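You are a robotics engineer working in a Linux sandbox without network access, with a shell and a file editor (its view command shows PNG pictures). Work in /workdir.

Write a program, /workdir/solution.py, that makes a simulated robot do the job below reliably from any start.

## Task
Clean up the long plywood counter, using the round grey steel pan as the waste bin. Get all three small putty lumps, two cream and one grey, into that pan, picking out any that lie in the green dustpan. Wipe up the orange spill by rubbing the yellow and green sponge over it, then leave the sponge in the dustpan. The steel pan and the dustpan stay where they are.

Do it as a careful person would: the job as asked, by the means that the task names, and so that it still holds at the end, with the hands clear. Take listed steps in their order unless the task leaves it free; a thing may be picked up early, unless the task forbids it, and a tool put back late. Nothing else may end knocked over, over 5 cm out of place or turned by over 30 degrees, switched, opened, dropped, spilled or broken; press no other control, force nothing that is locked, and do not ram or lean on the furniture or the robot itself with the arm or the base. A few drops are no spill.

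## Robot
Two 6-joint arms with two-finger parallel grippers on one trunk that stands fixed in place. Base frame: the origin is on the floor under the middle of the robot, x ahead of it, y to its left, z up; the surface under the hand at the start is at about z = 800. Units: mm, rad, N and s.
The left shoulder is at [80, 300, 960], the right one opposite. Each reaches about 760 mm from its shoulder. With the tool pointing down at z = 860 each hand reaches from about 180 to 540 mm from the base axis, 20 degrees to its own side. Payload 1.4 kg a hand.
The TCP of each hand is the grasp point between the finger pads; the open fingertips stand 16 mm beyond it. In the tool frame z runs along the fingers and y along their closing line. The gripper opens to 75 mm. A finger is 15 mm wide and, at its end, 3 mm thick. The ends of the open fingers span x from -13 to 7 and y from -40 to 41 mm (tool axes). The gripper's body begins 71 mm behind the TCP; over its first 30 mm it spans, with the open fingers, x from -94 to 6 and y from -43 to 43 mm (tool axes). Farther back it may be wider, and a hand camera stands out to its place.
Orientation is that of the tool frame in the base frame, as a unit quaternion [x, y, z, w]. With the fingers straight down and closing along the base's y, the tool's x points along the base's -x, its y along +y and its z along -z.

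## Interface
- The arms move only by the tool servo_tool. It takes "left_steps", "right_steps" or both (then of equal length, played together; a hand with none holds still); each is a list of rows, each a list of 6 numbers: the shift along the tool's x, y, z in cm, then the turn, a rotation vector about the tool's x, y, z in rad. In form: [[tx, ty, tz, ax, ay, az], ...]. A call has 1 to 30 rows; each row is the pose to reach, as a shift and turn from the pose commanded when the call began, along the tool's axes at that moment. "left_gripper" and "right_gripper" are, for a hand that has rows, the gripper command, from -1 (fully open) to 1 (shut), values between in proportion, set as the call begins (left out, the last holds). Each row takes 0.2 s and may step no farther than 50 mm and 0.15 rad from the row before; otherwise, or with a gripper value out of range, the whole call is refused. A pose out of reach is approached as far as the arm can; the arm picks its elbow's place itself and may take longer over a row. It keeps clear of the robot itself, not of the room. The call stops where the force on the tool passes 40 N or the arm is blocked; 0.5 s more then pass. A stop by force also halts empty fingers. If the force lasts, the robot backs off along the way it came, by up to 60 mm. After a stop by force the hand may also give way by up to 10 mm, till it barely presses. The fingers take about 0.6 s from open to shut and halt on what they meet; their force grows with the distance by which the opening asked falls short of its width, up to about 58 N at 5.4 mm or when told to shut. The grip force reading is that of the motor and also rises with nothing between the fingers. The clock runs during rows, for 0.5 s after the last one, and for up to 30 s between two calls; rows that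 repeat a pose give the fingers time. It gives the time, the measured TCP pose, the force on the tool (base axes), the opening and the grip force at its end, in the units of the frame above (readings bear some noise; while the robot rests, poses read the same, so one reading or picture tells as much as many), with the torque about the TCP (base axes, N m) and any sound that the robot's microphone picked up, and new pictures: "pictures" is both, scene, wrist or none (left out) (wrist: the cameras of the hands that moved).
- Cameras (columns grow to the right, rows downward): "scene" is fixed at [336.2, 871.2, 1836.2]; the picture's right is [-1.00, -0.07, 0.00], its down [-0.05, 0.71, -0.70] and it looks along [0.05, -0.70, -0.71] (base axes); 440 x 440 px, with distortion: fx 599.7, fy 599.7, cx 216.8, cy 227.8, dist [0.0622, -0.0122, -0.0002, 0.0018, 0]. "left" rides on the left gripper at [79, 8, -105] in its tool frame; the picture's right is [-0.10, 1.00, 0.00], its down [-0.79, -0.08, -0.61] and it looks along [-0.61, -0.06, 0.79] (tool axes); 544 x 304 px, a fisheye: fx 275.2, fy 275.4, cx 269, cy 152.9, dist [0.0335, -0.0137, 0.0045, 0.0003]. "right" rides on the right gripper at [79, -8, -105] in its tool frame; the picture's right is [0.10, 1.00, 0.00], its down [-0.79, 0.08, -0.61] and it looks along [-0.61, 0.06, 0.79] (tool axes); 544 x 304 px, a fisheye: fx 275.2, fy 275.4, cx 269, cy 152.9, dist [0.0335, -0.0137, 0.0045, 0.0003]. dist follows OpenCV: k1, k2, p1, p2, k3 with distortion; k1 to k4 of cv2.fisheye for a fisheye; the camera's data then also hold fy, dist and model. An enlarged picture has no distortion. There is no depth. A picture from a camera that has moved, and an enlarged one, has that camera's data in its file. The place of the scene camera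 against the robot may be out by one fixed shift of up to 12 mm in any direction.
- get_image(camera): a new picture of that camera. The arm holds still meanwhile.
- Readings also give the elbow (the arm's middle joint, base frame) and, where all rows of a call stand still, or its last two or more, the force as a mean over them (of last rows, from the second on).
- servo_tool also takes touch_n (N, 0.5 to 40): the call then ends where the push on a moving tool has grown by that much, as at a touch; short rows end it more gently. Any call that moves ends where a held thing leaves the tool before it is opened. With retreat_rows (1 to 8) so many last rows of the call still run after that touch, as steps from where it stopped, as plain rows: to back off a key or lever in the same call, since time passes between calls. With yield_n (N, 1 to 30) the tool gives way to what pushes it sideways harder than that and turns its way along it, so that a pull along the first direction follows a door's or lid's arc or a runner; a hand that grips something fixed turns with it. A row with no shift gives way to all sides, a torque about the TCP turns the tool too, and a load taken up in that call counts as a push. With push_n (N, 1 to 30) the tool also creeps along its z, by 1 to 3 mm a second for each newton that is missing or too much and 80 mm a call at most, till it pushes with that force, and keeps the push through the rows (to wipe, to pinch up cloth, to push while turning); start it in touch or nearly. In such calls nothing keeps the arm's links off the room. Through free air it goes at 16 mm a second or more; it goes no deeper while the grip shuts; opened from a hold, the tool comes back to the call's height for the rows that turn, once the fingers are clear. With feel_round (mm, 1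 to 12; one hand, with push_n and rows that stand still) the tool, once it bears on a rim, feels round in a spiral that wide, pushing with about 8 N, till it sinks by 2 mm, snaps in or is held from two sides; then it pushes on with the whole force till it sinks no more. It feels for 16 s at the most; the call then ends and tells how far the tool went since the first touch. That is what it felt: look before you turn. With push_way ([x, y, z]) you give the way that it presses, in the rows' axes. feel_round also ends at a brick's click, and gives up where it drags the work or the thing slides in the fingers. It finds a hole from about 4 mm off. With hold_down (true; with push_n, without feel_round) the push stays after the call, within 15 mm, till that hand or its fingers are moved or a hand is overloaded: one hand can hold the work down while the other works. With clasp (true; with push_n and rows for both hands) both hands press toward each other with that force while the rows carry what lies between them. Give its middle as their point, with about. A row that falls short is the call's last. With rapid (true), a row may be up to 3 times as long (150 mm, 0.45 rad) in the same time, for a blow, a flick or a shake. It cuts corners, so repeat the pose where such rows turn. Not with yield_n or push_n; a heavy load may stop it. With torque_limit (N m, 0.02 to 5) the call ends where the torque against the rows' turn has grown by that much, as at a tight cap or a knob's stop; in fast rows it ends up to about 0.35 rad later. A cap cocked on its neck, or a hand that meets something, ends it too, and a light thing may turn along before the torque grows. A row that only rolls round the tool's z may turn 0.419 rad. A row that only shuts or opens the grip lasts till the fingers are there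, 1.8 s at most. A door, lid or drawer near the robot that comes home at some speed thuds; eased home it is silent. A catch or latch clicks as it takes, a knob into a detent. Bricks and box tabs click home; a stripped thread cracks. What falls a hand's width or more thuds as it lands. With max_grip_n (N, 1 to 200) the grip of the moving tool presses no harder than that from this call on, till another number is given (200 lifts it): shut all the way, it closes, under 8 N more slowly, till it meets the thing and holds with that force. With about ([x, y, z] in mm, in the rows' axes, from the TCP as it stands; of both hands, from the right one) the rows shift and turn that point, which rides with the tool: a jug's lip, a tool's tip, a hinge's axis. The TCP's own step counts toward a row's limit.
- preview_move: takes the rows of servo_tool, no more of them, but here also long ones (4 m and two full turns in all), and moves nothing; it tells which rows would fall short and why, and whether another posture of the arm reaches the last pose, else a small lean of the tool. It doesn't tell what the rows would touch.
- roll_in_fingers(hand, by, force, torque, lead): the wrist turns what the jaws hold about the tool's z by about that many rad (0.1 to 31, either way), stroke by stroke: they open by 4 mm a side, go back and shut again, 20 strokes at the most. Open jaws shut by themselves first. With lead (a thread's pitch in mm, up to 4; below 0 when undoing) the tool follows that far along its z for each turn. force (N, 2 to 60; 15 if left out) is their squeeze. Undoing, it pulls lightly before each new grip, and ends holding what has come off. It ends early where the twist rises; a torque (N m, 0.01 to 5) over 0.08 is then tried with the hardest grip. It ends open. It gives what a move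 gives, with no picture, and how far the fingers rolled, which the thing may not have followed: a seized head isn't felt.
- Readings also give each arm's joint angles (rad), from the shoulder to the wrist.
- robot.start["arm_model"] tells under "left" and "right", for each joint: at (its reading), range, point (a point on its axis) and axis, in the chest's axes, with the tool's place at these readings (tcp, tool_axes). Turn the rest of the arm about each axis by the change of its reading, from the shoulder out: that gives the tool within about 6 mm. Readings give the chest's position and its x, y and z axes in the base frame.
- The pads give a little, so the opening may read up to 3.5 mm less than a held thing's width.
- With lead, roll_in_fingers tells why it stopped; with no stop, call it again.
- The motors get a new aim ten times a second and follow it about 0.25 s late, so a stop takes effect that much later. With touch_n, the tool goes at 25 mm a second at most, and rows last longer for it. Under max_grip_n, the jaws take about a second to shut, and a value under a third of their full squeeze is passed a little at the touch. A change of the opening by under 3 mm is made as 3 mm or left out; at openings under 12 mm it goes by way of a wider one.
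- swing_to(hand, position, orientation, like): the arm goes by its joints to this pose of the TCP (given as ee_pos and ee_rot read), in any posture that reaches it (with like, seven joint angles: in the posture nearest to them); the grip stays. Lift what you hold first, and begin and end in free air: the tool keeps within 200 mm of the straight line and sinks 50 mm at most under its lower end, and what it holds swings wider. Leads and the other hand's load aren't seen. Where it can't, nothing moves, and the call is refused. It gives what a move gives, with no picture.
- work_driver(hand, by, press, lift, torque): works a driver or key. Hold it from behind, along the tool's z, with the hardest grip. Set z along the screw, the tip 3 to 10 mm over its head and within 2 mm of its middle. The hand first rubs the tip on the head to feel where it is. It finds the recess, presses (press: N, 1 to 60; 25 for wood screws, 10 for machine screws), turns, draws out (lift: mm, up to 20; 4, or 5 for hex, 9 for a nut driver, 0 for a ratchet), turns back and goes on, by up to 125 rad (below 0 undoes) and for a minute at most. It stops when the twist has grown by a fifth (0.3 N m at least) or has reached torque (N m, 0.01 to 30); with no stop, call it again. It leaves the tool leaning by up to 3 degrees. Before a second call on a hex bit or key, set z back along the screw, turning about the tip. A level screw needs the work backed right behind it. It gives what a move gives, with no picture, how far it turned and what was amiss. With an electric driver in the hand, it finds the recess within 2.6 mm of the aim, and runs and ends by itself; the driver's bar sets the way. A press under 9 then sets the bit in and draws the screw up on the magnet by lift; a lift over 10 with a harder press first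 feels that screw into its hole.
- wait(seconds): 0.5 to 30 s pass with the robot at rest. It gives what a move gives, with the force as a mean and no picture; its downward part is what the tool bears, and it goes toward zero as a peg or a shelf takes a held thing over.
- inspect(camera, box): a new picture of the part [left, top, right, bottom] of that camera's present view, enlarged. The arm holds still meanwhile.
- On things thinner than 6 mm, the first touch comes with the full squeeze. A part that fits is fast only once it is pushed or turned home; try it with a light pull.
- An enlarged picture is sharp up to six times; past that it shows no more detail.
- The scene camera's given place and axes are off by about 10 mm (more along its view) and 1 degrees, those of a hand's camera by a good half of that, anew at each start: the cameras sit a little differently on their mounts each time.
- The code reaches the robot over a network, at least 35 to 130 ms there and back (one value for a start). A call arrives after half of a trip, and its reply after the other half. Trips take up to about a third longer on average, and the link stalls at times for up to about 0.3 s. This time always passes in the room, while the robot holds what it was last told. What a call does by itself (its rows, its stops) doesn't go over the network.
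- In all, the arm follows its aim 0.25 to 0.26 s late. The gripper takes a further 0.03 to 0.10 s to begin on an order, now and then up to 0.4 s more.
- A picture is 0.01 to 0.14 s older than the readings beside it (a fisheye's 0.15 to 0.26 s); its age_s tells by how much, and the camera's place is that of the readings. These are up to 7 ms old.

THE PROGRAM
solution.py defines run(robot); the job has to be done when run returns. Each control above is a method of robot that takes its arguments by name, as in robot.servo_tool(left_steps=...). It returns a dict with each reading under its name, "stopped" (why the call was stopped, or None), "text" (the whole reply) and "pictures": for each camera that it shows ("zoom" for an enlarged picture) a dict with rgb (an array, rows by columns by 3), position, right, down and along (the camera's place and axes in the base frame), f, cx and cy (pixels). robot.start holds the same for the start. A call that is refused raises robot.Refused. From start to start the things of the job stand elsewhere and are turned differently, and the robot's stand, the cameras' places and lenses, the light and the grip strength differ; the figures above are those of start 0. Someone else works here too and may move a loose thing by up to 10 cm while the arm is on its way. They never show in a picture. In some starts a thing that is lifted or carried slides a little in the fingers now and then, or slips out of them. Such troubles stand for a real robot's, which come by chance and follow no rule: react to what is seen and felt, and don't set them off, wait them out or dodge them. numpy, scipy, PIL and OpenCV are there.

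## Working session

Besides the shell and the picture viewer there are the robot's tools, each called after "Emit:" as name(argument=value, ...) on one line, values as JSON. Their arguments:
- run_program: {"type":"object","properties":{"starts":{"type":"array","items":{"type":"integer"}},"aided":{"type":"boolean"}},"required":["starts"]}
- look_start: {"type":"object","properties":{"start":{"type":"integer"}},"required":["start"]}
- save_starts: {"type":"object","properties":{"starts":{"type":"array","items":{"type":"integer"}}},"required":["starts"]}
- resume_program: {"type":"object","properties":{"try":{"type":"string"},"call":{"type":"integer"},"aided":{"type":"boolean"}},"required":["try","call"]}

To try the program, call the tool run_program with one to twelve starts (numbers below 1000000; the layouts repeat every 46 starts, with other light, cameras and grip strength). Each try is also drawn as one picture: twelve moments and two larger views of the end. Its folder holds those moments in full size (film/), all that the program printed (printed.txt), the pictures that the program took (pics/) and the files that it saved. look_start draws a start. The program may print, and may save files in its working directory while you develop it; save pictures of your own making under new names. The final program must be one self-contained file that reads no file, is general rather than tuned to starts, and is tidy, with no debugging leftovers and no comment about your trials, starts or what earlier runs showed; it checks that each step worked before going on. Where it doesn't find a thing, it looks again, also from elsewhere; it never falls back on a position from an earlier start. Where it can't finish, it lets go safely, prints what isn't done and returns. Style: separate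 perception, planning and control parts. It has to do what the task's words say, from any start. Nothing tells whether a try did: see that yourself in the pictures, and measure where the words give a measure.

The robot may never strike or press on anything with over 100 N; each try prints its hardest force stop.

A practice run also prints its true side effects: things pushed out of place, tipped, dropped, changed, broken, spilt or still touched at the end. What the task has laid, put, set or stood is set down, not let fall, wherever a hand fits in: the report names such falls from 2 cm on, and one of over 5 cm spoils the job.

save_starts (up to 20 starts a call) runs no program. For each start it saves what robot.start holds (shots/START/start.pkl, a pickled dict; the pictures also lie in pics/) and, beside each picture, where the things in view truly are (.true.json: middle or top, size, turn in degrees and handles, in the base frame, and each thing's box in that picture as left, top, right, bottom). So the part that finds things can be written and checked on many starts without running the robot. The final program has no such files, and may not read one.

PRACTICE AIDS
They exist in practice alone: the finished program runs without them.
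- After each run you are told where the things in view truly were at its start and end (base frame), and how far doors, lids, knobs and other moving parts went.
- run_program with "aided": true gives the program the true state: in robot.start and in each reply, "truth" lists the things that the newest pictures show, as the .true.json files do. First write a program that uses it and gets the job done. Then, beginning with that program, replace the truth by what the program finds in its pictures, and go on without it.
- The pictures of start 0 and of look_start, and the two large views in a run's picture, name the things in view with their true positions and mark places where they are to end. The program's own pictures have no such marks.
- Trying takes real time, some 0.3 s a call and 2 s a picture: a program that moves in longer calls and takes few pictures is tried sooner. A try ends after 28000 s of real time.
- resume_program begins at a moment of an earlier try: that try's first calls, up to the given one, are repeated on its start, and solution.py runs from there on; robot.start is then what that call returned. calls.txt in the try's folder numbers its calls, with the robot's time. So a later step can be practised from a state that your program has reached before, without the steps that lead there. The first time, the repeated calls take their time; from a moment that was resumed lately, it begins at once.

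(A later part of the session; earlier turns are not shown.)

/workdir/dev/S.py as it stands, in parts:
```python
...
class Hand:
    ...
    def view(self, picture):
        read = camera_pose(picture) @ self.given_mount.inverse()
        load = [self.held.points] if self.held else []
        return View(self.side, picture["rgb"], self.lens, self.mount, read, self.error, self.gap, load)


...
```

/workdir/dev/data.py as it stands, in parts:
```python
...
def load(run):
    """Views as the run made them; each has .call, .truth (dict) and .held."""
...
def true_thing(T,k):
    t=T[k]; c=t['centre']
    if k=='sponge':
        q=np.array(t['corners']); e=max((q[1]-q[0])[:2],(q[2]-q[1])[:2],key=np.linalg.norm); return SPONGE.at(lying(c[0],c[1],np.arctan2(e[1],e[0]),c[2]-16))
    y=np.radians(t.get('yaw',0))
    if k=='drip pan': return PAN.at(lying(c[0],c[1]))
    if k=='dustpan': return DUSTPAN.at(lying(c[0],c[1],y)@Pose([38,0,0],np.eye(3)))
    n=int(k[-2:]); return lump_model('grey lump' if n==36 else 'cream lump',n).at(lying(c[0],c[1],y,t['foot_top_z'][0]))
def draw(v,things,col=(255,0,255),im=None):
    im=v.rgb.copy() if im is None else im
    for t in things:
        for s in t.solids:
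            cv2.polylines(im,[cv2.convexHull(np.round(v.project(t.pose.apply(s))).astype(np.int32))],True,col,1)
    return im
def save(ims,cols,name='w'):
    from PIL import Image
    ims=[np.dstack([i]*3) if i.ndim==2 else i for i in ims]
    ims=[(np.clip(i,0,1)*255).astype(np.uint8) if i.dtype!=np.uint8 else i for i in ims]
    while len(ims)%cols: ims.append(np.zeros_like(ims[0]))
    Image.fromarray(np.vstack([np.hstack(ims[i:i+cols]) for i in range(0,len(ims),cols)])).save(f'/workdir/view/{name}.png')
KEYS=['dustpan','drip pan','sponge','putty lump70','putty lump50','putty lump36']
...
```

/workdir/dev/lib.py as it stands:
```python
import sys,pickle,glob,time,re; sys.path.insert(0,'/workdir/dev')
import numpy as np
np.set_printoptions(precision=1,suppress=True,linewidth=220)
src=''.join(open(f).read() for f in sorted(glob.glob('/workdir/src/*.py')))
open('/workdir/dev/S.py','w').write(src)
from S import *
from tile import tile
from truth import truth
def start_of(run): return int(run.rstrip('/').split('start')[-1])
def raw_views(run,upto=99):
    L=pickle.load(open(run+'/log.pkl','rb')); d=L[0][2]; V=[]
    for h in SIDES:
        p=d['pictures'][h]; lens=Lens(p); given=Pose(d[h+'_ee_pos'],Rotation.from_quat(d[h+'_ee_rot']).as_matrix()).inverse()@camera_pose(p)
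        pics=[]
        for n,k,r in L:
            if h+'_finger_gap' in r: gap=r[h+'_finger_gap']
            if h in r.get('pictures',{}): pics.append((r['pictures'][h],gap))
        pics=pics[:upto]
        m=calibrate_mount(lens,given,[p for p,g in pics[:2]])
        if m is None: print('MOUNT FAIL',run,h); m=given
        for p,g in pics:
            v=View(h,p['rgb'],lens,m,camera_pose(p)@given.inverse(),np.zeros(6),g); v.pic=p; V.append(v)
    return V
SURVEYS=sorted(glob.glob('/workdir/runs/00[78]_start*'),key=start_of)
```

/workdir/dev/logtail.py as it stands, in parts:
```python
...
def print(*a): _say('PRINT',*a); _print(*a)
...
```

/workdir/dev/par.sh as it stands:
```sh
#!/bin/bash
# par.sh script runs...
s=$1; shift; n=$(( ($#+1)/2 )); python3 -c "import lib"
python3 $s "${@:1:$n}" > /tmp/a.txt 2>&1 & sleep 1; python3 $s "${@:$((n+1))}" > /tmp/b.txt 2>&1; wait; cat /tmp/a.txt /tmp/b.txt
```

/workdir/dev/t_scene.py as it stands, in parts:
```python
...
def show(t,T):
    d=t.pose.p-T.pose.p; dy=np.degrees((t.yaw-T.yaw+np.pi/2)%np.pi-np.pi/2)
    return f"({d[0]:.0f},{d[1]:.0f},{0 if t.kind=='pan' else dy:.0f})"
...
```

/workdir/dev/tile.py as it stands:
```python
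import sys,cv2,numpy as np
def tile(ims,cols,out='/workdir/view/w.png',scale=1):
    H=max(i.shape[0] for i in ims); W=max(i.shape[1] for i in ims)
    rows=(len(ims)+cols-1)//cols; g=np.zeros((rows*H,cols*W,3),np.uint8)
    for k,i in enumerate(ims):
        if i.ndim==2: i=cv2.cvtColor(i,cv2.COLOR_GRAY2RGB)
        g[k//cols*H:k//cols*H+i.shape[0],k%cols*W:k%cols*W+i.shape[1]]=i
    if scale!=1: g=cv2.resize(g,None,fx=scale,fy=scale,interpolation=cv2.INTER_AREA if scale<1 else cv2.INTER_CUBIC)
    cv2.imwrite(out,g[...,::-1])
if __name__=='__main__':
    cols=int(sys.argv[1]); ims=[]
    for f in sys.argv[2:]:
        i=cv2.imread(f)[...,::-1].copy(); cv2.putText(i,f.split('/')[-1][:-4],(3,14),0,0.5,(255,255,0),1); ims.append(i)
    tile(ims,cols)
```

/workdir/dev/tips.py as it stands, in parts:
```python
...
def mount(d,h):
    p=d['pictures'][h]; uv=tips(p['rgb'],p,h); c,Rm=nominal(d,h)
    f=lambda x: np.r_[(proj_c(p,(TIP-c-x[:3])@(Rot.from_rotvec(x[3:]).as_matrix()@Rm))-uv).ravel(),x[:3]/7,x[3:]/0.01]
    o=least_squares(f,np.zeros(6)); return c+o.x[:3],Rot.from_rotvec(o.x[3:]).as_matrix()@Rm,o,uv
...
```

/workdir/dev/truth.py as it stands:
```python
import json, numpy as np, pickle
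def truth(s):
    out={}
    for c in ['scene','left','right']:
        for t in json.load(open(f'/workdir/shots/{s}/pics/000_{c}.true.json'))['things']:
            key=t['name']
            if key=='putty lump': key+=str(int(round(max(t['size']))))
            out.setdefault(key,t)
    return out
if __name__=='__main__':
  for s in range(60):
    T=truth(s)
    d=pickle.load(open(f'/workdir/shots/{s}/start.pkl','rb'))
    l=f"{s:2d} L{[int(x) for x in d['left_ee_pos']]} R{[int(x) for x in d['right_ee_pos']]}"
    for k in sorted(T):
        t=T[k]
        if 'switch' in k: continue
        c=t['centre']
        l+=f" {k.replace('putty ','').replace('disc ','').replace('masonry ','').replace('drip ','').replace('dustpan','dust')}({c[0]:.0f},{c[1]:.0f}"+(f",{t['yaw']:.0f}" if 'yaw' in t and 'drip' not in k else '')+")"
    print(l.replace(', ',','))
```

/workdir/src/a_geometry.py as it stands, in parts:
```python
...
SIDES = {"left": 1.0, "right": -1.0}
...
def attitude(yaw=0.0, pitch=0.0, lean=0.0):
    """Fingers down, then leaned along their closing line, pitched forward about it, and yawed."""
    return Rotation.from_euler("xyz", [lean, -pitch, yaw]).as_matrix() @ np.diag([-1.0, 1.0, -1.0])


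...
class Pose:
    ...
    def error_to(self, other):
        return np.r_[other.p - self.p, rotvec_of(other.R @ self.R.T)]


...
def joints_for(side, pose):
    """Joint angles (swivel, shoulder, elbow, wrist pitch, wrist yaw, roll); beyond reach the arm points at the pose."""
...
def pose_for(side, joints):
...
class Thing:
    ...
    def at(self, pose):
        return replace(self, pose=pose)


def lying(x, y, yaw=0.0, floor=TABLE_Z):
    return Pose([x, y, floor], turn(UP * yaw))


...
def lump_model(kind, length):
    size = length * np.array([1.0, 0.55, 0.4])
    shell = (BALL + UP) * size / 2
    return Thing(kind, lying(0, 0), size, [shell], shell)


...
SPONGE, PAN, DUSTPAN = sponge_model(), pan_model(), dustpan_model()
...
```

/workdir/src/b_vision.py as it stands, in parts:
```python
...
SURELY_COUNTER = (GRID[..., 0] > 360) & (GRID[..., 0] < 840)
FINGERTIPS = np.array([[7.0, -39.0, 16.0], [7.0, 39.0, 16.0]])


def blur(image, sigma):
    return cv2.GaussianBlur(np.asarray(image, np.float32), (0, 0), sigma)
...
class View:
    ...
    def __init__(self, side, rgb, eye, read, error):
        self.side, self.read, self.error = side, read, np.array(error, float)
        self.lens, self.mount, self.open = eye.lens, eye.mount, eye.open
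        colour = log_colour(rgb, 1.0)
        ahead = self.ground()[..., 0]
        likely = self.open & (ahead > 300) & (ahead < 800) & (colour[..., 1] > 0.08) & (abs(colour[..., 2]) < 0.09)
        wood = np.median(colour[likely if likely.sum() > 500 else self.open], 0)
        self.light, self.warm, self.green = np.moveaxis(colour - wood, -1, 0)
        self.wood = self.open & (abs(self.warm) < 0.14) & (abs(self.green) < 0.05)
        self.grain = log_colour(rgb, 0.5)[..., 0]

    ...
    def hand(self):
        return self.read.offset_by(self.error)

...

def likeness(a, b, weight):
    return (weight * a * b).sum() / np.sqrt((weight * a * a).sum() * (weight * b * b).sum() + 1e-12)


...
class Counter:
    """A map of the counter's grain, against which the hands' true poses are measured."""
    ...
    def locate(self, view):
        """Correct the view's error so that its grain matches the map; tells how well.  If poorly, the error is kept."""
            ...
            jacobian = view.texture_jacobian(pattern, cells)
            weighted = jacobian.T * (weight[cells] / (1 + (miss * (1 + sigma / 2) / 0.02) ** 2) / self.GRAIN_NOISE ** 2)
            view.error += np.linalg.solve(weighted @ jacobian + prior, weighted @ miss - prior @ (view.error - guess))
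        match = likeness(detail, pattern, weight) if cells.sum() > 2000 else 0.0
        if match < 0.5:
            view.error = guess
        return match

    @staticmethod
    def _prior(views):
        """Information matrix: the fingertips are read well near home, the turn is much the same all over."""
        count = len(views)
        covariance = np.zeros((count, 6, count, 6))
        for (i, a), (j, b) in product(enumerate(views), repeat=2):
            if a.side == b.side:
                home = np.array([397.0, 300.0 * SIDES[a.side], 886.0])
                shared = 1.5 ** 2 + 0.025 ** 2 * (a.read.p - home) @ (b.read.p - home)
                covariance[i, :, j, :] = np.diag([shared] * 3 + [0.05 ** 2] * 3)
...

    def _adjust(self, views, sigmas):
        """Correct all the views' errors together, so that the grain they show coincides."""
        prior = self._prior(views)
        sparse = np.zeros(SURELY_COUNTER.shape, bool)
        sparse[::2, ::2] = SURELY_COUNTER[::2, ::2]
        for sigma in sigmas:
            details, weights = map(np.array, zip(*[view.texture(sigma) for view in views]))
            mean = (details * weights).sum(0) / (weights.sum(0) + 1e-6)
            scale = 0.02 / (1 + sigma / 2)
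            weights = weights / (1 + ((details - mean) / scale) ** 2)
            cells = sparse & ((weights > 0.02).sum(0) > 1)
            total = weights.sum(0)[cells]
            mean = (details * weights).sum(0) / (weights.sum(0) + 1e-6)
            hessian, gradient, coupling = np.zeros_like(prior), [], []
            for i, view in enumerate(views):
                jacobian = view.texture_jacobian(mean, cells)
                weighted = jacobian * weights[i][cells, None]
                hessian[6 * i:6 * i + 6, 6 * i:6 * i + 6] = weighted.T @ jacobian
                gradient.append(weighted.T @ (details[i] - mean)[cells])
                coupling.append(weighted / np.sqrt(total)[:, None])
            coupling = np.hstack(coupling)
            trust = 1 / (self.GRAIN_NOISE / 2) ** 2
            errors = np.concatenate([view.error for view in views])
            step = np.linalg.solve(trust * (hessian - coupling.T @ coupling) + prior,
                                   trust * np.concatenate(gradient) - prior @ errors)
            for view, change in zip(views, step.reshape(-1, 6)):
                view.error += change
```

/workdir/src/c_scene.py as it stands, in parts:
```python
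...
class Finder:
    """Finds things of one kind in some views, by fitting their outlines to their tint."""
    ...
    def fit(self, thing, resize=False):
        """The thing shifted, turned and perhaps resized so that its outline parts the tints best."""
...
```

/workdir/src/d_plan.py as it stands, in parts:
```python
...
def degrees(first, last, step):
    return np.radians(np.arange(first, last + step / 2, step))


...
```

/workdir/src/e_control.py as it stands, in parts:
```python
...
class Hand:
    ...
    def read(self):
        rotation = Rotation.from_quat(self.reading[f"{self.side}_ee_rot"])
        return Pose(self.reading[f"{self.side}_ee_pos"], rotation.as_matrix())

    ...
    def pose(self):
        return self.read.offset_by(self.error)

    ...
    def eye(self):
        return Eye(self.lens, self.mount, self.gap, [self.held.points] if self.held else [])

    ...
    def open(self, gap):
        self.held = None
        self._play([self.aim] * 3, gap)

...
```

View /workdir/runs/015_start102/film.png

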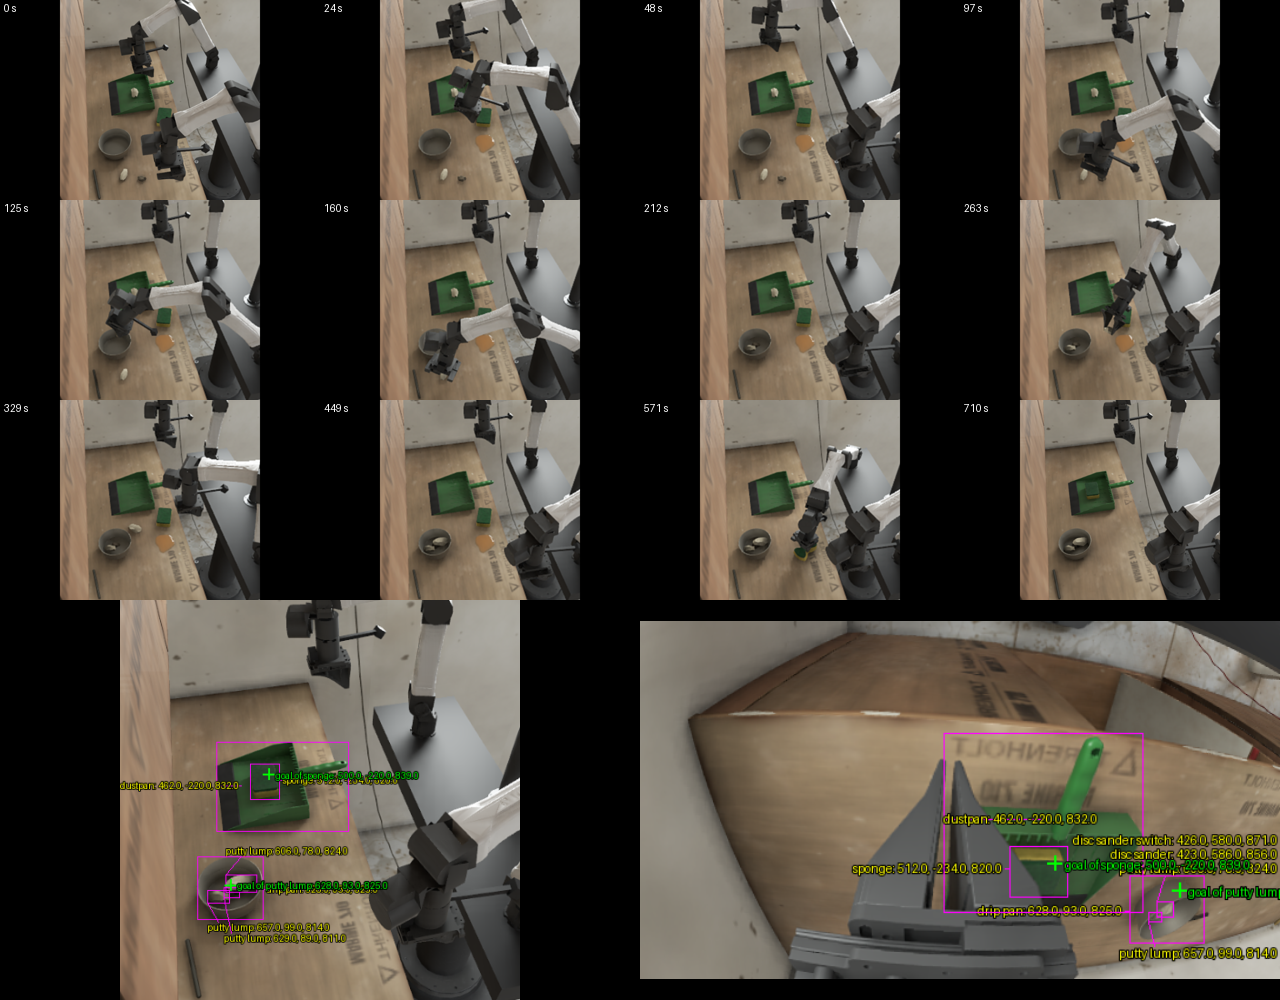

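```bash
cd /workdir/dev && cat > show.py <<'E'
from data import *
# show.py run calls... : the views with the scene as the last SCENE line before them had it
run=sys.argv[1]; calls=list(map(int,sys.argv[2:])); V=load(run); T=open(run+'/trace.txt').read().split('\n')
def parse(tok):
    m=re.match(r'([a-z]+)(\d+)\((-?\d+),(-?\d+),(-?\d+)\)',tok)
    if not m: return None
    k,l,x,y,a=m.groups(); M={'dust':DUSTPAN,'pan':PAN,'spon':SPONGE}.get(k) or lump_model('grey lump' if k=='grey' else 'cream lump',float(l))
    return M.at(lying(float(x),float(y),np.radians(float(a))))
ims=[]
for c in calls:
    v=min(V,key=lambda v:abs(v.call-c)); sc=[]
    for l in T:
        if l.startswith('SCENE') and (int(l.split()[1][1:])<=c or not sc): sc=[t for t in map(parse,l.split()) if t]
    im=draw(v,sc)
    for l in T:
        if l.startswith(f'AGAIN #{v.call} ') and parse(l.split()[4]): draw(v,[parse(l.split()[4])],(0,255,255),im)
    im[~v.open]=(im[~v.open]*.6+[0,0,60]).astype(np.uint8)
    cv2.putText(im,f'{v.call} {v.side} {v.hand.p.round()}',(3,14),0,.5,(255,255,0),1); ims.append(im)
save(ims,3 if len(ims)>4 else 2)
E
python3 show.py ../runs/015_start102 64 95 129 132 135 138 141 297 300; grep -E "look #(12[0-9]|13[0-9]|14[0-9]|26[0-9]|29[0-9]|30[0-9])" ../runs/015_start102/trace.txt
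```

```text
  look #129 -0.16 [-2.1 -2.   1.5] [-2.8  3.2  2.9]
  look #132 0.26 [-2.1 -2.   1.5] [-2.8  3.2  2.9]
  look #135 0.00 [-2.1 -2.   1.5] [-2.8  3.2  2.9]
  look #138 -0.23 [-2.1 -2.   1.5] [-2.8  3.2  2.9]
  look #141 0.12 [-2.1 -2.   1.5] [-2.8  3.2  2.9]
  look #145 0.69 [  1.7 -11.7   0.7] [-2.4  3.4  2.8]
  look #262 0.94 [  5.4 -10.    0.6] [-3.   1.2  2.9]
  look #266 0.76 [  2.2 -21.   -4.6] [-2.1  1.   2.7]
  look #269 0.81 [  1.9 -20.1  -5.8] [-2.8  0.5  2.4]
  look #291 0.90 [-0.8 -8.2 -6.1] [-4.2  1.1  2.2]
  look #294 0.83 [-1.7 -7.3 -2.7] [-3.9  1.1  2.2]
  look #297 0.49 [-1.7 -7.3 -2.7] [-3.9  1.1  2.2]
  look #300 0.69 [-4.6 -3.3 -2.8] [-3.   2.3  2.3]
  look #303 0.82 [-4.  -0.4 -2.8] [-2.1  2.8  2.9]
```

View /workdir/view/w.png

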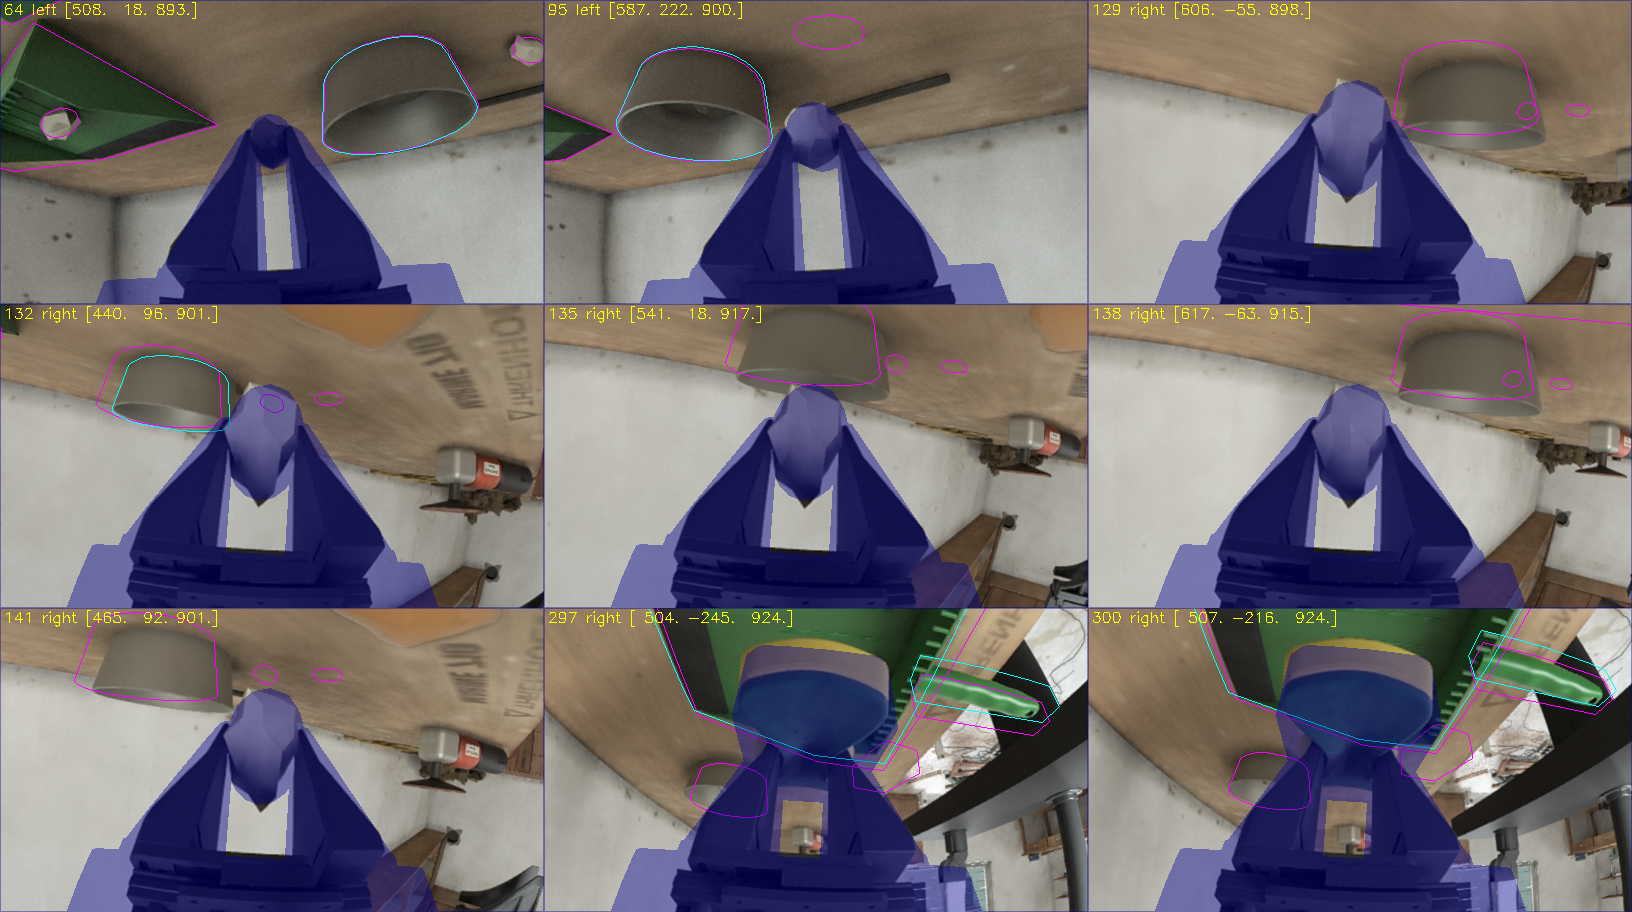

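```bash
cd /workdir/dev && cat > t_err.py <<'E'
from lib import *
D=[]
for run in sorted(glob.glob('../runs/01[345]_start*')):
    try: W=pickle.load(open(run+'/views.pkl','rb'))
    except Exception: continue
    for side in SIDES:
        rows=[]; last=None
        for i,w in enumerate(W):
            if w['side']!=side: continue
            if last is not None and np.allclose(last,w['error']): continue
            last=w['error']; P=Pose(*w['read']); rows.append((i<14,P.p,P.R,w['error'],joints_for(side,P)))
        D.append((run,side,rows))
pickle.dump(D,open('err.pkl','wb'))
for run,side,rows in D[-1:]+D[3:4]:
    print(run,side)
    for s,p,R,e,q in rows[:22]: print(int(s),p.round(),np.degrees(q).round(),e[:3],np.degrees(e[3:]))
print(len(D),sum(len(r) for _,_,r in D))
E
python3 t_err.py
```

```text
../runs/015_start102 right
1 [ 399. -300.  979.] [ 0. 25. 74. 81. -0. -0.] [0.6 1.  1.1] [-1.5  2.7  2.9]
1 [ 271. -329.  999.] [ -6.   0. 101.  83.  -1.  -6.] [2.6 1.  2.7] [-1.   2.8  3.1]
1 [ 457. -359.  991.] [-8. 26. 69. 71.  2. -8.] [-2.6  3.5 -1.6] [-1.4  3.2  2.7]
1 [ 467. -260.  992.] [  9.  34.  57.  84.   4. -55.] [-2.  -2.4  0.1] [-2.3  3.1  2.5]
1 [ 461. -122.  985.] [24. 33. 61. 70. -3.  9.] [-0.7 -8.7 -2.2] [-3.2  2.3  2.5]
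1 [ 391. -148.  996.] [18. 23. 73. 84. -0. 73.] [ 1.1 -5.3 -0.5] [-2.9  2.   3.2]
1 [ 273. -130.  998.] [33. 11. 89. 84.  2. 33.] [ 6.1 -9.3  1.9] [-2.9  1.4  3. ]
0 [ 495. -212.  873.] [ 16.  43.  70.  65.   2. -69.] [ 0.7 -4.8 -0.3] [-2.4  3.1  2.9]
0 [ 503. -215.  855.] [ 16.  43.  73.  59.   1. -70.] [-2.1 -2.   1.5] [-2.8  3.2  2.9]
0 [511.  14. 891.] [  44.   60.   39.   72.  -15. -104.] [  1.7 -11.7   0.7] [-2.4  3.4  2.8]
0 [ 268. -319.  998.] [ -7.  -4. 104.  80.   3.  -4.] [ 5.1  6.4 -1.3] [-2.6  3.3  2.2]
0 [ 453. -365.  992.] [-11.  23.  74.  67.   5.  -7.] [-2.6  4.6 -2. ] [-1.5  3.2  2.5]
0 [ 463. -266.  994.] [  8.  30.  62.  81.   5. -54.] [-2.  -3.2 -0. ] [-2.2  3.2  2.6]
0 [ 463. -118.  986.] [24. 29. 67. 64. -3. 11.] [-0.9 -9.  -3.3] [-3.3  2.2  2.3]
0 [ 391. -140. 1001.] [18. 21. 76. 81.  2. 75.] [ 0.4 -5.2 -2.1] [-3.3  1.9  3. ]
0 [ 271. -126. 1000.] [32.  8. 92. 80.  4. 35.] [  5.4 -10.4   0.8] [-3.   1.3  2.8]
0 [ 264. -320.  999.] [ -7.  -3. 104.  82.   3.  -5.] [-2.3 -3.2 -4.8] [-2.3  0.8  2.2]
0 [ 460. -356.  997.] [-9. 27. 67. 72.  4. -6.] [-3.   3.  -2.2] [-1.3  3.1  2.7]
0 [ 464. -263.  995.] [  8.  31.  61.  82.   5. -54.] [-2.1 -2.9  0.1] [-2.2  3.2  2.7]
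0 [ 462. -118.  985.] [24. 29. 68. 63. -3. 12.] [-0.9 -8.5 -3.1] [-3.3  2.2  2.3]
0 [ 391. -140. 1000.] [18. 20. 76. 80.  2. 75.] [ 1.  -5.1 -1.9] [-3.3  1.9  3. ]
0 [ 269. -125. 1000.] [32.  8. 92. 80.  4. 35.] [  5.4 -10.    0.6] [-3.   1.2  2.9]
../runs/013_start12 right
1 [ 397. -299.  982.] [ 0. 25. 74. 82. -0. -0.] [0.9 1.  1.2] [ 0.8 -1.  -0.3]
1 [ 272. -329.  999.] [ -6.   0. 101.  83.  -1.  -6.] [2.2 1.6 0.5] [ 0.8 -1.3 -0.4]
1 [ 457. -359.  992.] [-8. 26. 68. 71.  2. -8.] [-1.2  0.3  2.1] [ 0.9 -0.9 -0. ]
1 [ 467. -259.  992.] [  9.  34.  57.  84.   4. -55.] [-2.4 -0.7  1.8] [ 0.6 -0.4 -0.5]
1 [ 461. -121.  986.] [24. 32. 61. 70. -3.  9.] [-2.3  0.   1.1] [ 0.5 -0.5 -0.3]
1 [ 392. -148.  996.] [18. 24. 72. 84. -0. 72.] [1.4 0.2 1. ] [ 0.2 -1.1 -0.2]
1 [ 271. -131.  998.] [32. 11. 89. 83.  2. 33.] [1.8 1.3 0.2] [ 0.4 -0.8 -0.6]
0 [ 543. -270.  878.] [  2.  46.  63.  66. -10.  90.] [ 1.8 -2.2  3.1] [ 0.3 -0.8 -0.7]
0 [ 545. -266.  853.] [  2.  48.  64.  63. -10.  91.] [ 0.9 -1.7  2.8] [ 0.3 -0.8 -0.5]
0 [515. -69. 906.] [26. 43. 63. 50.  5. -9.] [-2.3 -1.5  0.6] [ 0.2 -0.3 -0.2]
0 [ 275. -327.  999.] [ -6.   1. 100.  83.  -0.  -6.] [1.9 1.6 0.4] [ 0.9 -1.4 -0.3]
0 [ 455. -361.  991.] [-8. 27. 67. 73.  1. -8.] [-0.9  0.8  2.1] [ 0.9 -1.  -0.1]
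0 [ 474. -259.  990.] [  9.  36.  55.  85.   3. -55.] [-2.5 -1.   1.8] [ 0.6 -0.4 -0.5]
0 [ 463. -120.  984.] [24. 34. 59. 71. -3.  8.] [-1.5  0.4  1.1] [ 0.5 -0.5 -0.3]
0 [ 397. -148.  996.] [18. 24. 71. 84. -1. 72.] [1.4 0.3 1.1] [ 0.2 -1.1 -0.2]
0 [ 270. -131.  998.] [32. 11. 89. 84.  2. 33.] [ 1.8  1.1 -0.3] [ 0.4 -0.9 -0.6]
0 [397. -81. 882.] [ 31.  31.  87.  61.  20. -83.] [ 0.9 -4.1  0.6] [0.1 0.2 0.2]
0 [396. -73. 854.] [ 32.  32.  91.  54.  20. -82.] [ 1.9 -5.4  1.9] [-0.1  0.4  0.5]
0 [454.  14. 860.] [39. 46. 67. 46.  0. -1.] [-1.3 -3.   0.4] [ 0.1 -0.1 -0.1]
0 [ 420. -266.  923.] [ 5. 20. 93. 57. -1.  5.] [0.  1.8 1.3] [ 0.6 -0.8 -0.3]
0 [ 459. -362.  985.] [-8. 28. 67. 72.  1. -9.] [-0.   0.7  1.4] [ 1.  -0.9 -0.2]
0 [ 273. -331.  998.] [ -6.   1. 100.  83.  -1.  -6.] [ 1.1 -0.  -0.1] [ 0.9 -1.5 -0.6]
36 777
```

```bash
cd /workdir/dev && cat > t_err2.py <<'E'
from lib import *
from scipy.optimize import minimize
D=pickle.load(open('err.pkl','rb'))
def jac(side,q):
    P=pose_for(side,q); return np.column_stack([P.error_to(pose_for(side,q+d))/1e-4 for d in np.eye(6)*1e-4])
def skew(p): return np.cross(np.eye(3),p).T   # w -> w x p
def basis(side,p,R,q):
    home=np.array([397,300*SIDES[side],886.]); Z=np.zeros((3,3)); I=np.eye(3)
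    J=jac(side,q); J0=jac(side,joints_for(side,Pose(home,attitude())))
    Jh=J.copy(); Jh[:3]-=J0[:3]
    return [J,Jh,np.vstack([I,Z]),np.vstack([skew(p-home),I]),np.vstack([R,Z]),np.vstack([Z,R]),np.vstack([Z,I]),np.vstack([np.kron(I,(p-home)[None]),np.zeros((3,9))])]
names='J Jh shift rot toolshift toolrot baserot lin'.split()
DD=[]
for run,side,rows in D:
    B=[basis(side,p,R,q) for s,p,R,e,q in rows]
    DD.append(([np.vstack([b[k] for b in B]) for k in range(len(names))],np.concatenate([r[3] for r in rows]),np.array([r[4] for r in rows]),[r[0] for r in rows],np.array([r[1] for r in rows])))
S=np.array([1,1,1,200,200,200.])
def cov(h,B,Q):
    n=len(Q); K=sum(hk**2*b@b.T for hk,b in zip(h,B))
    d2=((Q[:,None]-Q[None])**2*[1,1,1,.5,.5,.15]).sum(-1)
    k=len(names)
    K=K+np.kron(np.exp(-d2/2/h[k+2]**2),np.diag([h[k]**2]*3+[h[k+1]**2]*3))+np.kron(np.eye(n),np.diag([h[k+3]**2]*3+[h[k+4]**2]*3))
    return K
def nll(x,mask):
    h=np.exp(x)*mask; t=0
    for B,e,Q,s,P in DD:
        K=cov(h,B,Q); L=np.linalg.cholesky(K); z=np.linalg.solve(L,e); t+=np.log(np.diag(L)).sum()+3*np.log1p(z**2/5).sum()
    return t/len(DD)
def evaluate(h):
    M=[];M0=[]
    for B,e,Q,s,P in DD:
        K=cov(h,B,Q)
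        for i in range(len(s)):
            if s[i] or P[i,2]>950: continue
            a=slice(0,6*i); b=slice(6*i,6*i+6)
            M.append(K[b,a]@np.linalg.solve(K[a,a],e[a])-e[b]); M0.append(e[6*i-6:6*i]-e[b])
    for m in (M0,M):
        m=np.array(m); d=np.linalg.norm(m[:,:3],axis=1); r=np.degrees(np.linalg.norm(m[:,3:],axis=1)); print('   pos',np.percentile(d,[50,90,99,100]),'rot',np.percentile(r,[50,90,99,100]))
x0=np.log([.005,.01,1,.02,2,.01,.02,.005,1.5,.005,.5,1,.003])
for drop in sys.argv[1:]:
    mask=np.ones(len(x0)); 
    for n in drop.split(','):
        if n in names: mask[names.index(n)]=0
        if n=='gp': mask[8:10]=0
    r=minimize(nll,x0,args=(mask,),method='L-BFGS-B',options=dict(maxiter=25)); h=np.exp(r.x)*mask
    print(drop,round(r.fun,1),dict(zip(names+'gp gpr len n nr'.split(),[float('%.3g'%v) for v in h]))); evaluate(h)
E
OMP_NUM_THREADS=1 timeout 550 python3 t_err2.py none J,Jh,lin > /tmp/a.txt & OMP_NUM_THREADS=1 timeout 550 python3 t_err2.py gp J,Jh,gp; wait; cat /tmp/a.txt
```

```text
gp -227.8 {'J': 0.000817, 'Jh': 0.0213, 'shift': 1.41, 'rot': 0.00679, 'toolshift': 1.05, 'toolrot': 0.00558, 'baserot': 0.00423, 'lin': 0.00988, 'gp': 0.0, 'gpr': 0.0, 'len': 0.5, 'n': 0.874, 'nr': 0.00422}
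   pos [ 3.8  9.4 14.9 16.9] rot [0.9 2.  2.6 2.7]
   pos [ 2.3  6.  10.5 18.6] rot [0.4 1.3 3.  3.8]
J,Jh,gp -187.3 {'J': 0.0, 'Jh': 0.0, 'shift': 1.68, 'rot': 0.000165, 'toolshift': 1.35, 'toolrot': 0.0134, 'baserot': 0.0258, 'lin': 0.0148, 'gp': 0.0, 'gpr': 0.0, 'len': 0.5, 'n': 1.06, 'nr': 0.00758}
   pos [ 3.8  9.4 14.9 16.9] rot [0.9 2.  2.6 2.7]
   pos [ 2.6  6.9 11.1 20.1] rot [0.8 1.8 2.7 3.8]
none -247.0 {'J': 0.000753, 'Jh': 0.0203, 'shift': 1.05, 'rot': 0.00573, 'toolshift': 1.16, 'toolrot': 0.00552, 'baserot': 0.00498, 'lin': 0.00878, 'gp': 0.939, 'gpr': 0.00434, 'len': 0.222, 'n': 0.487, 'nr': 0.00156}
   pos [ 3.8  9.4 14.9 16.9] rot [0.9 2.  2.6 2.7]
   pos [ 2.2  6.  10.  16.6] rot [0.4 1.3 2.9 4. ]
J,Jh,lin -225.5 {'J': 0.0, 'Jh': 0.0, 'shift': 0.882, 'rot': 0.00434, 'toolshift': 1.52, 'toolrot': 0.011, 'baserot': 0.0257, 'lin': 0.0, 'gp': 3.52, 'gpr': 0.013, 'len': 0.76, 'n': 0.57, 'nr': 0.00205}
   pos [ 3.8  9.4 14.9 16.9] rot [0.9 2.  2.6 2.7]
   pos [ 2.3  7.1  9.6 14.6] rot [0.5 1.6 3.  3.9]
```

```bash
cd /workdir && python3 - <<'E'
def sub(f,a,b,n=1):
    s=open(f).read(); assert s.count(a)>=1,(f,a); open(f,'w').write(s.replace(a,b,n))
f='src/b_vision.py'
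s=open(f).read()
a=s.index("    @staticmethod\n    def _prior(views):"); b=s.index("    def _adjust(self")
s=s[:a]+s[b:]
open(f,'w').write(s)
sub(f,"        prior = self._prior(views)\n","        prior = np.linalg.inv(error_covariance(views))\n")
sub(f,'''def likeness(a, b, weight):''','''def error_causes(side, read):
    """The hand's error at this pose for a typical amount of each cause: offsets of the joints, the stand and the mount."""
    def sway(pose):
        joints = joints_for(side, pose)
        return np.column_stack([pose_for(side, joints).error_to(pose_for(side, joints + step)) for step in 0.02 * np.eye(6)])

    home = Pose(HOME * [1, SIDES[side], 1], attitude())
    joints = sway(read) - sway(home) * np.repeat([[1], [0]], 3, 0)
    stretch = np.kron(np.eye(6, 3), 0.009 * (read.p - home.p))
    return np.hstack([joints, stretch, np.diag([1.3] * 3 + [0.008] * 3), np.kron(np.diag([1.2, 0.006]), read.R)])


def error_covariance(views):
    causes = np.vstack([np.kron([view.side == side for side in SIDES], view.causes) for view in views])
    return causes @ causes.T + np.diag(np.tile(ERROR_SCATTER ** 2, len(views)))


def expected_error(side, read, views):
    """The hand's error at this pose, going by the views in which it was measured."""
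    views = [view for view in views if view.side == side]
    if not views:
        return np.zeros(6)
    causes = np.vstack([view.causes / ERROR_SCATTER[:, None] for view in views])
    errors = np.concatenate([view.error / ERROR_SCATTER for view in views])
    return error_causes(side, read) @ np.linalg.solve(causes.T @ causes + np.eye(causes.shape[1]), causes.T @ errors)


def likeness(a, b, weight):''')
sub(f,'''FINGERTIPS = np.array([[7.0, -39.0, 16.0], [7.0, 39.0, 16.0]])
''','''FINGERTIPS = np.array([[7.0, -39.0, 16.0], [7.0, 39.0, 16.0]])
HOME = np.array([397.0, 300.0, 886.0])
ERROR_SCATTER = np.array([1.2] * 3 + [0.006] * 3)
''')
sub(f,"        self.lens, self.mount, self.open = eye.lens, eye.mount, eye.open\n","        self.lens, self.mount, self.open, self.causes = eye.lens, eye.mount, eye.open, error_causes(side, read)\n")
E
cd dev && cat > t_loc2.py <<'E'
from data import *
import S
# re-run the map and every later look with the expected error as the first guess
for run in sys.argv[1:]:
    V=load(run); old=[v.error.copy() for v in V]
    for v in V: v.error=np.zeros(6)
    C=Counter(V[:14]); known=V[:14]; out=[]
    for v,o in zip(V[14:],old[14:]):
        g=expected_error(v.side,v.read,known); v.error=g.copy(); m=C.locate(v)
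        if m>=.5: known.append(v)
        out.append((v.call,m,np.linalg.norm((v.error-g)[:3]),np.degrees(np.linalg.norm((v.error-g)[3:])),np.linalg.norm((v.error-o)[:3])))
    a=np.array(out); ok=a[:,1]>=.5
    print(start_of(run),'match',np.percentile(a[:,1],[10,50]).round(2)*100,'step',np.percentile(a[ok,2],[50,90,100]),'rot',np.percentile(a[ok,3],[50,90,100]),'vs old',np.percentile(a[:,4],[50,90,100]),'bad',[(int(c),round(m,2)) for c,m,*_ in out if m<.6],flush=True)
    pickle.dump([v.error for v in V],open(run+'/err2.pkl','wb'))
E
./par.sh t_loc2.py ../runs/015* ../runs/013_start{34,32,12} ../runs/014_start{22,9,1} | sed 's/np.float64//g'
```

```text
101 match [70. 85.] step [ 1.9  5.4 10.1] rot [0.4 1.  1.8] vs old [ 4.7 10.1 14.4] bad [(108, np.float32(0.43)), (226, np.float32(0.6))]
102 match [75. 84.] step [1.3 3.3 6.9] rot [0.4 0.6 1.1] vs old [ 2.1  8.1 19. ] bad []
34 match [77. 90.] step [1.3 2.6 4.9] rot [0.3 0.5 0.6] vs old [2.4 3.1 3.5] bad []
32 match [77. 88.] step [1.1 2.2 5.4] rot [0.4 0.6 0.9] vs old [ 1.4  2.5 10. ] bad []
12 match [76. 86.] step [1.  2.3 3.2] rot [0.3 0.7 0.8] vs old [1.1 1.5 1.9] bad []
22 match [80. 89.] step [1.5 2.8 4.8] rot [0.4 0.5 0.8] vs old [ 1.9  4.9 14.7] bad []
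9 match [73. 85.] step [2.4 6.6 9.3] rot [0.4 1.2 1.7] vs old [ 4.9 11.5 12.9] bad []
1 match [79. 87.] step [1.6 3.2 4.7] rot [0.3 0.4 0.6] vs old [ 3.5 18.7 22. ] bad []
```

```bash
cd /workdir/dev && cat > t_abs.py <<'E'
from data import *
for run in sys.argv[1:]:
    V=load(run); T={k:true_thing(V[0].truth,k) for k in KEYS}; line=f'{start_of(run):3d}'
    for mode in 'old','new':
        if mode=='new':
            for v,e in zip(V,pickle.load(open(run+'/err2.pkl','rb'))): v.error=e
        C=Counter.__new__(Counter); C.front,C.back=250,850
        line+=' | '+mode
        for k,t in T.items():
            r=Finder(t.kind,V[:14],C,[]).fit(t); line+=' (%.0f,%.0f)'%tuple((r.pose.p-t.pose.p)[:2])
    print(line,flush=True)
E
./par.sh t_abs.py ../runs/013_start{34,32,12} ../runs/014_start{22,9,1}; python3 - <<'E'
from data import *
run='../runs/014_start1'; V=load(run); E=pickle.load(open(run+'/err2.pkl','rb'))
for v,e in list(zip(V,E))[:30]: print(v.call,v.side[0],v.read.p.round(),v.error[:3],np.degrees(v.error[3:]),'|',e[:3],np.degrees(e[3:]))
E
```

```text
 34 | old (0,1) (-5,-0) (-4,-0) (-4,-1) (-6,-2) (-6,-4) | new (-1,0) (-6,0) (-4,-0) (-6,0) (-8,-2) (-8,-2)
 32 | old (0,2) (-4,0) (-2,0) (-2,0) (-4,-2) (-4,-2) | new (1,2) (-4,2) (-2,1) (-2,1) (-6,-2) (-6,-1)
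 12 | old (0,1) (-3,-1) (-1,-0) (-3,-0) (-2,-1) (-4,-2) | new (0,0) (-3,-1) (-2,0) (-4,-0) (-3,-0) (-3,-1)
 22 | old (1,1) (-3,0) (-1,-0) (-2,-1) (-4,-3) (-3,-2) | new (2,0) (-2,0) (0,-1) (-0,-2) (-2,-2) (-2,-2)
  9 | old (-5,-0) (-6,1) (-3,2) (-8,2) (-4,-2) (0,0) | new (-6,-4) (-6,-3) (-4,-2) (-7,-7) (-5,-5) (2,4)
  1 | old (1,0) (-3,0) (-1,-0) (-3,-1) (-4,-2) (-4,-2) | new (0,-2) (-2,-3) (0,-1) (-3,-4) (0,-3) (0,-2)
3 l [397. 301. 983.] [ 0.5 -1.6  1.7] [-0.8  6.2 -0.4] | [5.  0.3 3. ] [-1.   6.4 -1. ]
6 r [ 397. -298.  980.] [0.1 1.7 0.3] [-3.9  0.4 -0.5] | [-0.6  0.5  2.1] [-4.   0.6 -1. ]
9 l [271. 329. 999.] [ 3.1 -6.2  4.8] [-1.6  6.2 -0.4] | [ 7.2 -2.9  5.5] [-1.8  6.2 -1.1]
12 l [459. 358. 992.] [-2.8 -6.7 -2.5] [-1.3  6.5 -0.6] | [ 2.6 -5.  -2.9] [-1.7  6.6 -1.4]
15 l [480. 258. 992.] [-0.8  3.1 -4.2] [ 0.1  5.7 -0.3] | [ 4.2  4.1 -3.4] [-0.1  5.9 -1. ]
18 l [458. 122. 985.] [-0.9 13.  -6.6] [ 2.   6.3 -0.7] | [ 2.3 12.4 -5.9] [ 2.1  6.5 -1.1]
21 l [398. 148. 996.] [-0.5  7.6 -2.1] [ 0.7  6.5 -0.9] | [ 2.7  7.1 -0.5] [ 0.8  6.6 -1.3]
24 l [272. 131. 998.] [ 5.1 14.1  1.8] [ 2.4  5.6 -0.4] | [ 7.7 15.3  3.8] [ 2.4  5.8 -0.9]
28 r [ 273. -330.  999.] [ 2.3 -0.5 -0. ] [-3.8  0.6 -0.2] | [ 0.6 -0.6  2.8] [-3.9  0.9 -0.7]
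31 r [ 458. -359.  993.] [-2.1  3.5 -0.2] [-3.1  1.2 -1.4] | [-2.9  1.9  1.3] [-3.2  1.4 -1.9]
34 r [ 464. -260.  992.] [-1.   0.1  2.1] [-4.  -0.2 -1. ] | [-0.8 -2.   3.6] [-4.   0.  -1.5]
37 r [ 458. -120.  985.] [0.  0.1 0.6] [-3.7 -0.4 -1.7] | [ 0.4 -1.3  1.4] [-3.7 -0.4 -2.2]
40 r [ 394. -150.  996.] [ 1.2  0.6 -0.5] [-3.8 -0.3 -0.4] | [1.6 0.3 0.1] [-3.9 -0.2 -0.9]
43 r [ 271. -131.  999.] [ 5.3 -2.6  0. ] [-4.2 -1.6 -0.5] | [ 4.9 -2.4  1. ] [-4.2 -1.6 -0.9]
48 l [406. 201. 866.] [-2.2  5.  -1. ] [ 0.5  6.6 -0.3] | [ 1.1  5.5 -0. ] [ 0.2  6.8 -0.9]
52 l [415. 207. 838.] [-2.8  3.2 -0.6] [ 0.1  6.8 -0.6] | [0.4 3.4 0.1] [ 0.1  6.8 -1.2]
60 l [510.  39. 910.] [-2.8  3.2 -0.6] [ 0.1  6.8 -0.6] | [  4.2  16.3 -12.3] [ 3.2  5.9 -1.1]
74 l [569. 172. 874.] [-5.3  5.1 -6.7] [ 0.7  6.  -0.7] | [-1.6  4.2 -6.5] [ 0.8  6.1 -1.2]
80 l [571. 172. 845.] [-4.8  5.1 -6.7] [ 0.8  6.2 -0.8] | [-1.2  4.  -6.6] [ 0.7  6.2 -1.4]
87 l [516.  37. 904.] [-0.8 17.  -7.9] [ 2.8  7.  -0.7] | [  4.2  16.4 -13.7] [ 3.2  6.1 -1.4]
101 r [ 491. -271.  873.] [ 5.3 -2.6  0. ] [-4.2 -1.6 -0.5] | [-0.5  0.1 -0.9] [-3.5  1.3 -1.2]
107 r [ 492. -269.  853.] [ 5.3 -2.6  0. ] [-4.2 -1.6 -0.5] | [-0.5  0.3 -1.1] [-3.4  1.1 -1.1]
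120 r [ 524. -111.  909.] [-6.1 -3.   5.1] [-4.7 -1.2 -2.5] | [-0.4 -2.9 -1.6] [-3.8  0.4 -2.7]
134 l [ 270.  313. 1008.] [-0.8 17.  -7.9] [ 2.8  7.  -0.7] | [ 5.1 -1.4  2.7] [-1.4  6.1 -0.8]
137 l [ 458.  342. 1000.] [-0.8 17.  -7.9] [ 2.8  7.  -0.7] | [ 2.4 -4.6 -5.9] [-1.4  6.5 -1.4]
140 l [ 459.  245. 1000.] [-3.2 16.6 -9.4] [-0.4  5.3 -1.8] | [ 2.9  4.9 -3.4] [ 0.3  6.3 -1. ]
143 l [ 462.  106. 1002.] [ 0.1 14.7 -8.4] [ 2.5  6.3 -0.7] | [ 3.2 14.  -7.4] [ 2.6  6.4 -1.2]
146 l [ 391.  135. 1006.] [-1.9  8.1 -4.5] [ 1.4  6.8 -0.8] | [ 1.2  8.2 -2.7] [ 1.4  6.9 -1.3]
149 l [ 274.  121. 1003.] [11.7 19.9 -8.3] [ 1.3  6.7 -1.1] | [ 6.8 16.3  1.5] [ 2.8  5.9 -0.9]
153 r [ 278. -327.  996.] [ 1.5 -1.3  0.2] [-3.9  0.8 -0.1] | [-0.  -1.7  2.2] [-3.9  1.  -0.6]
```

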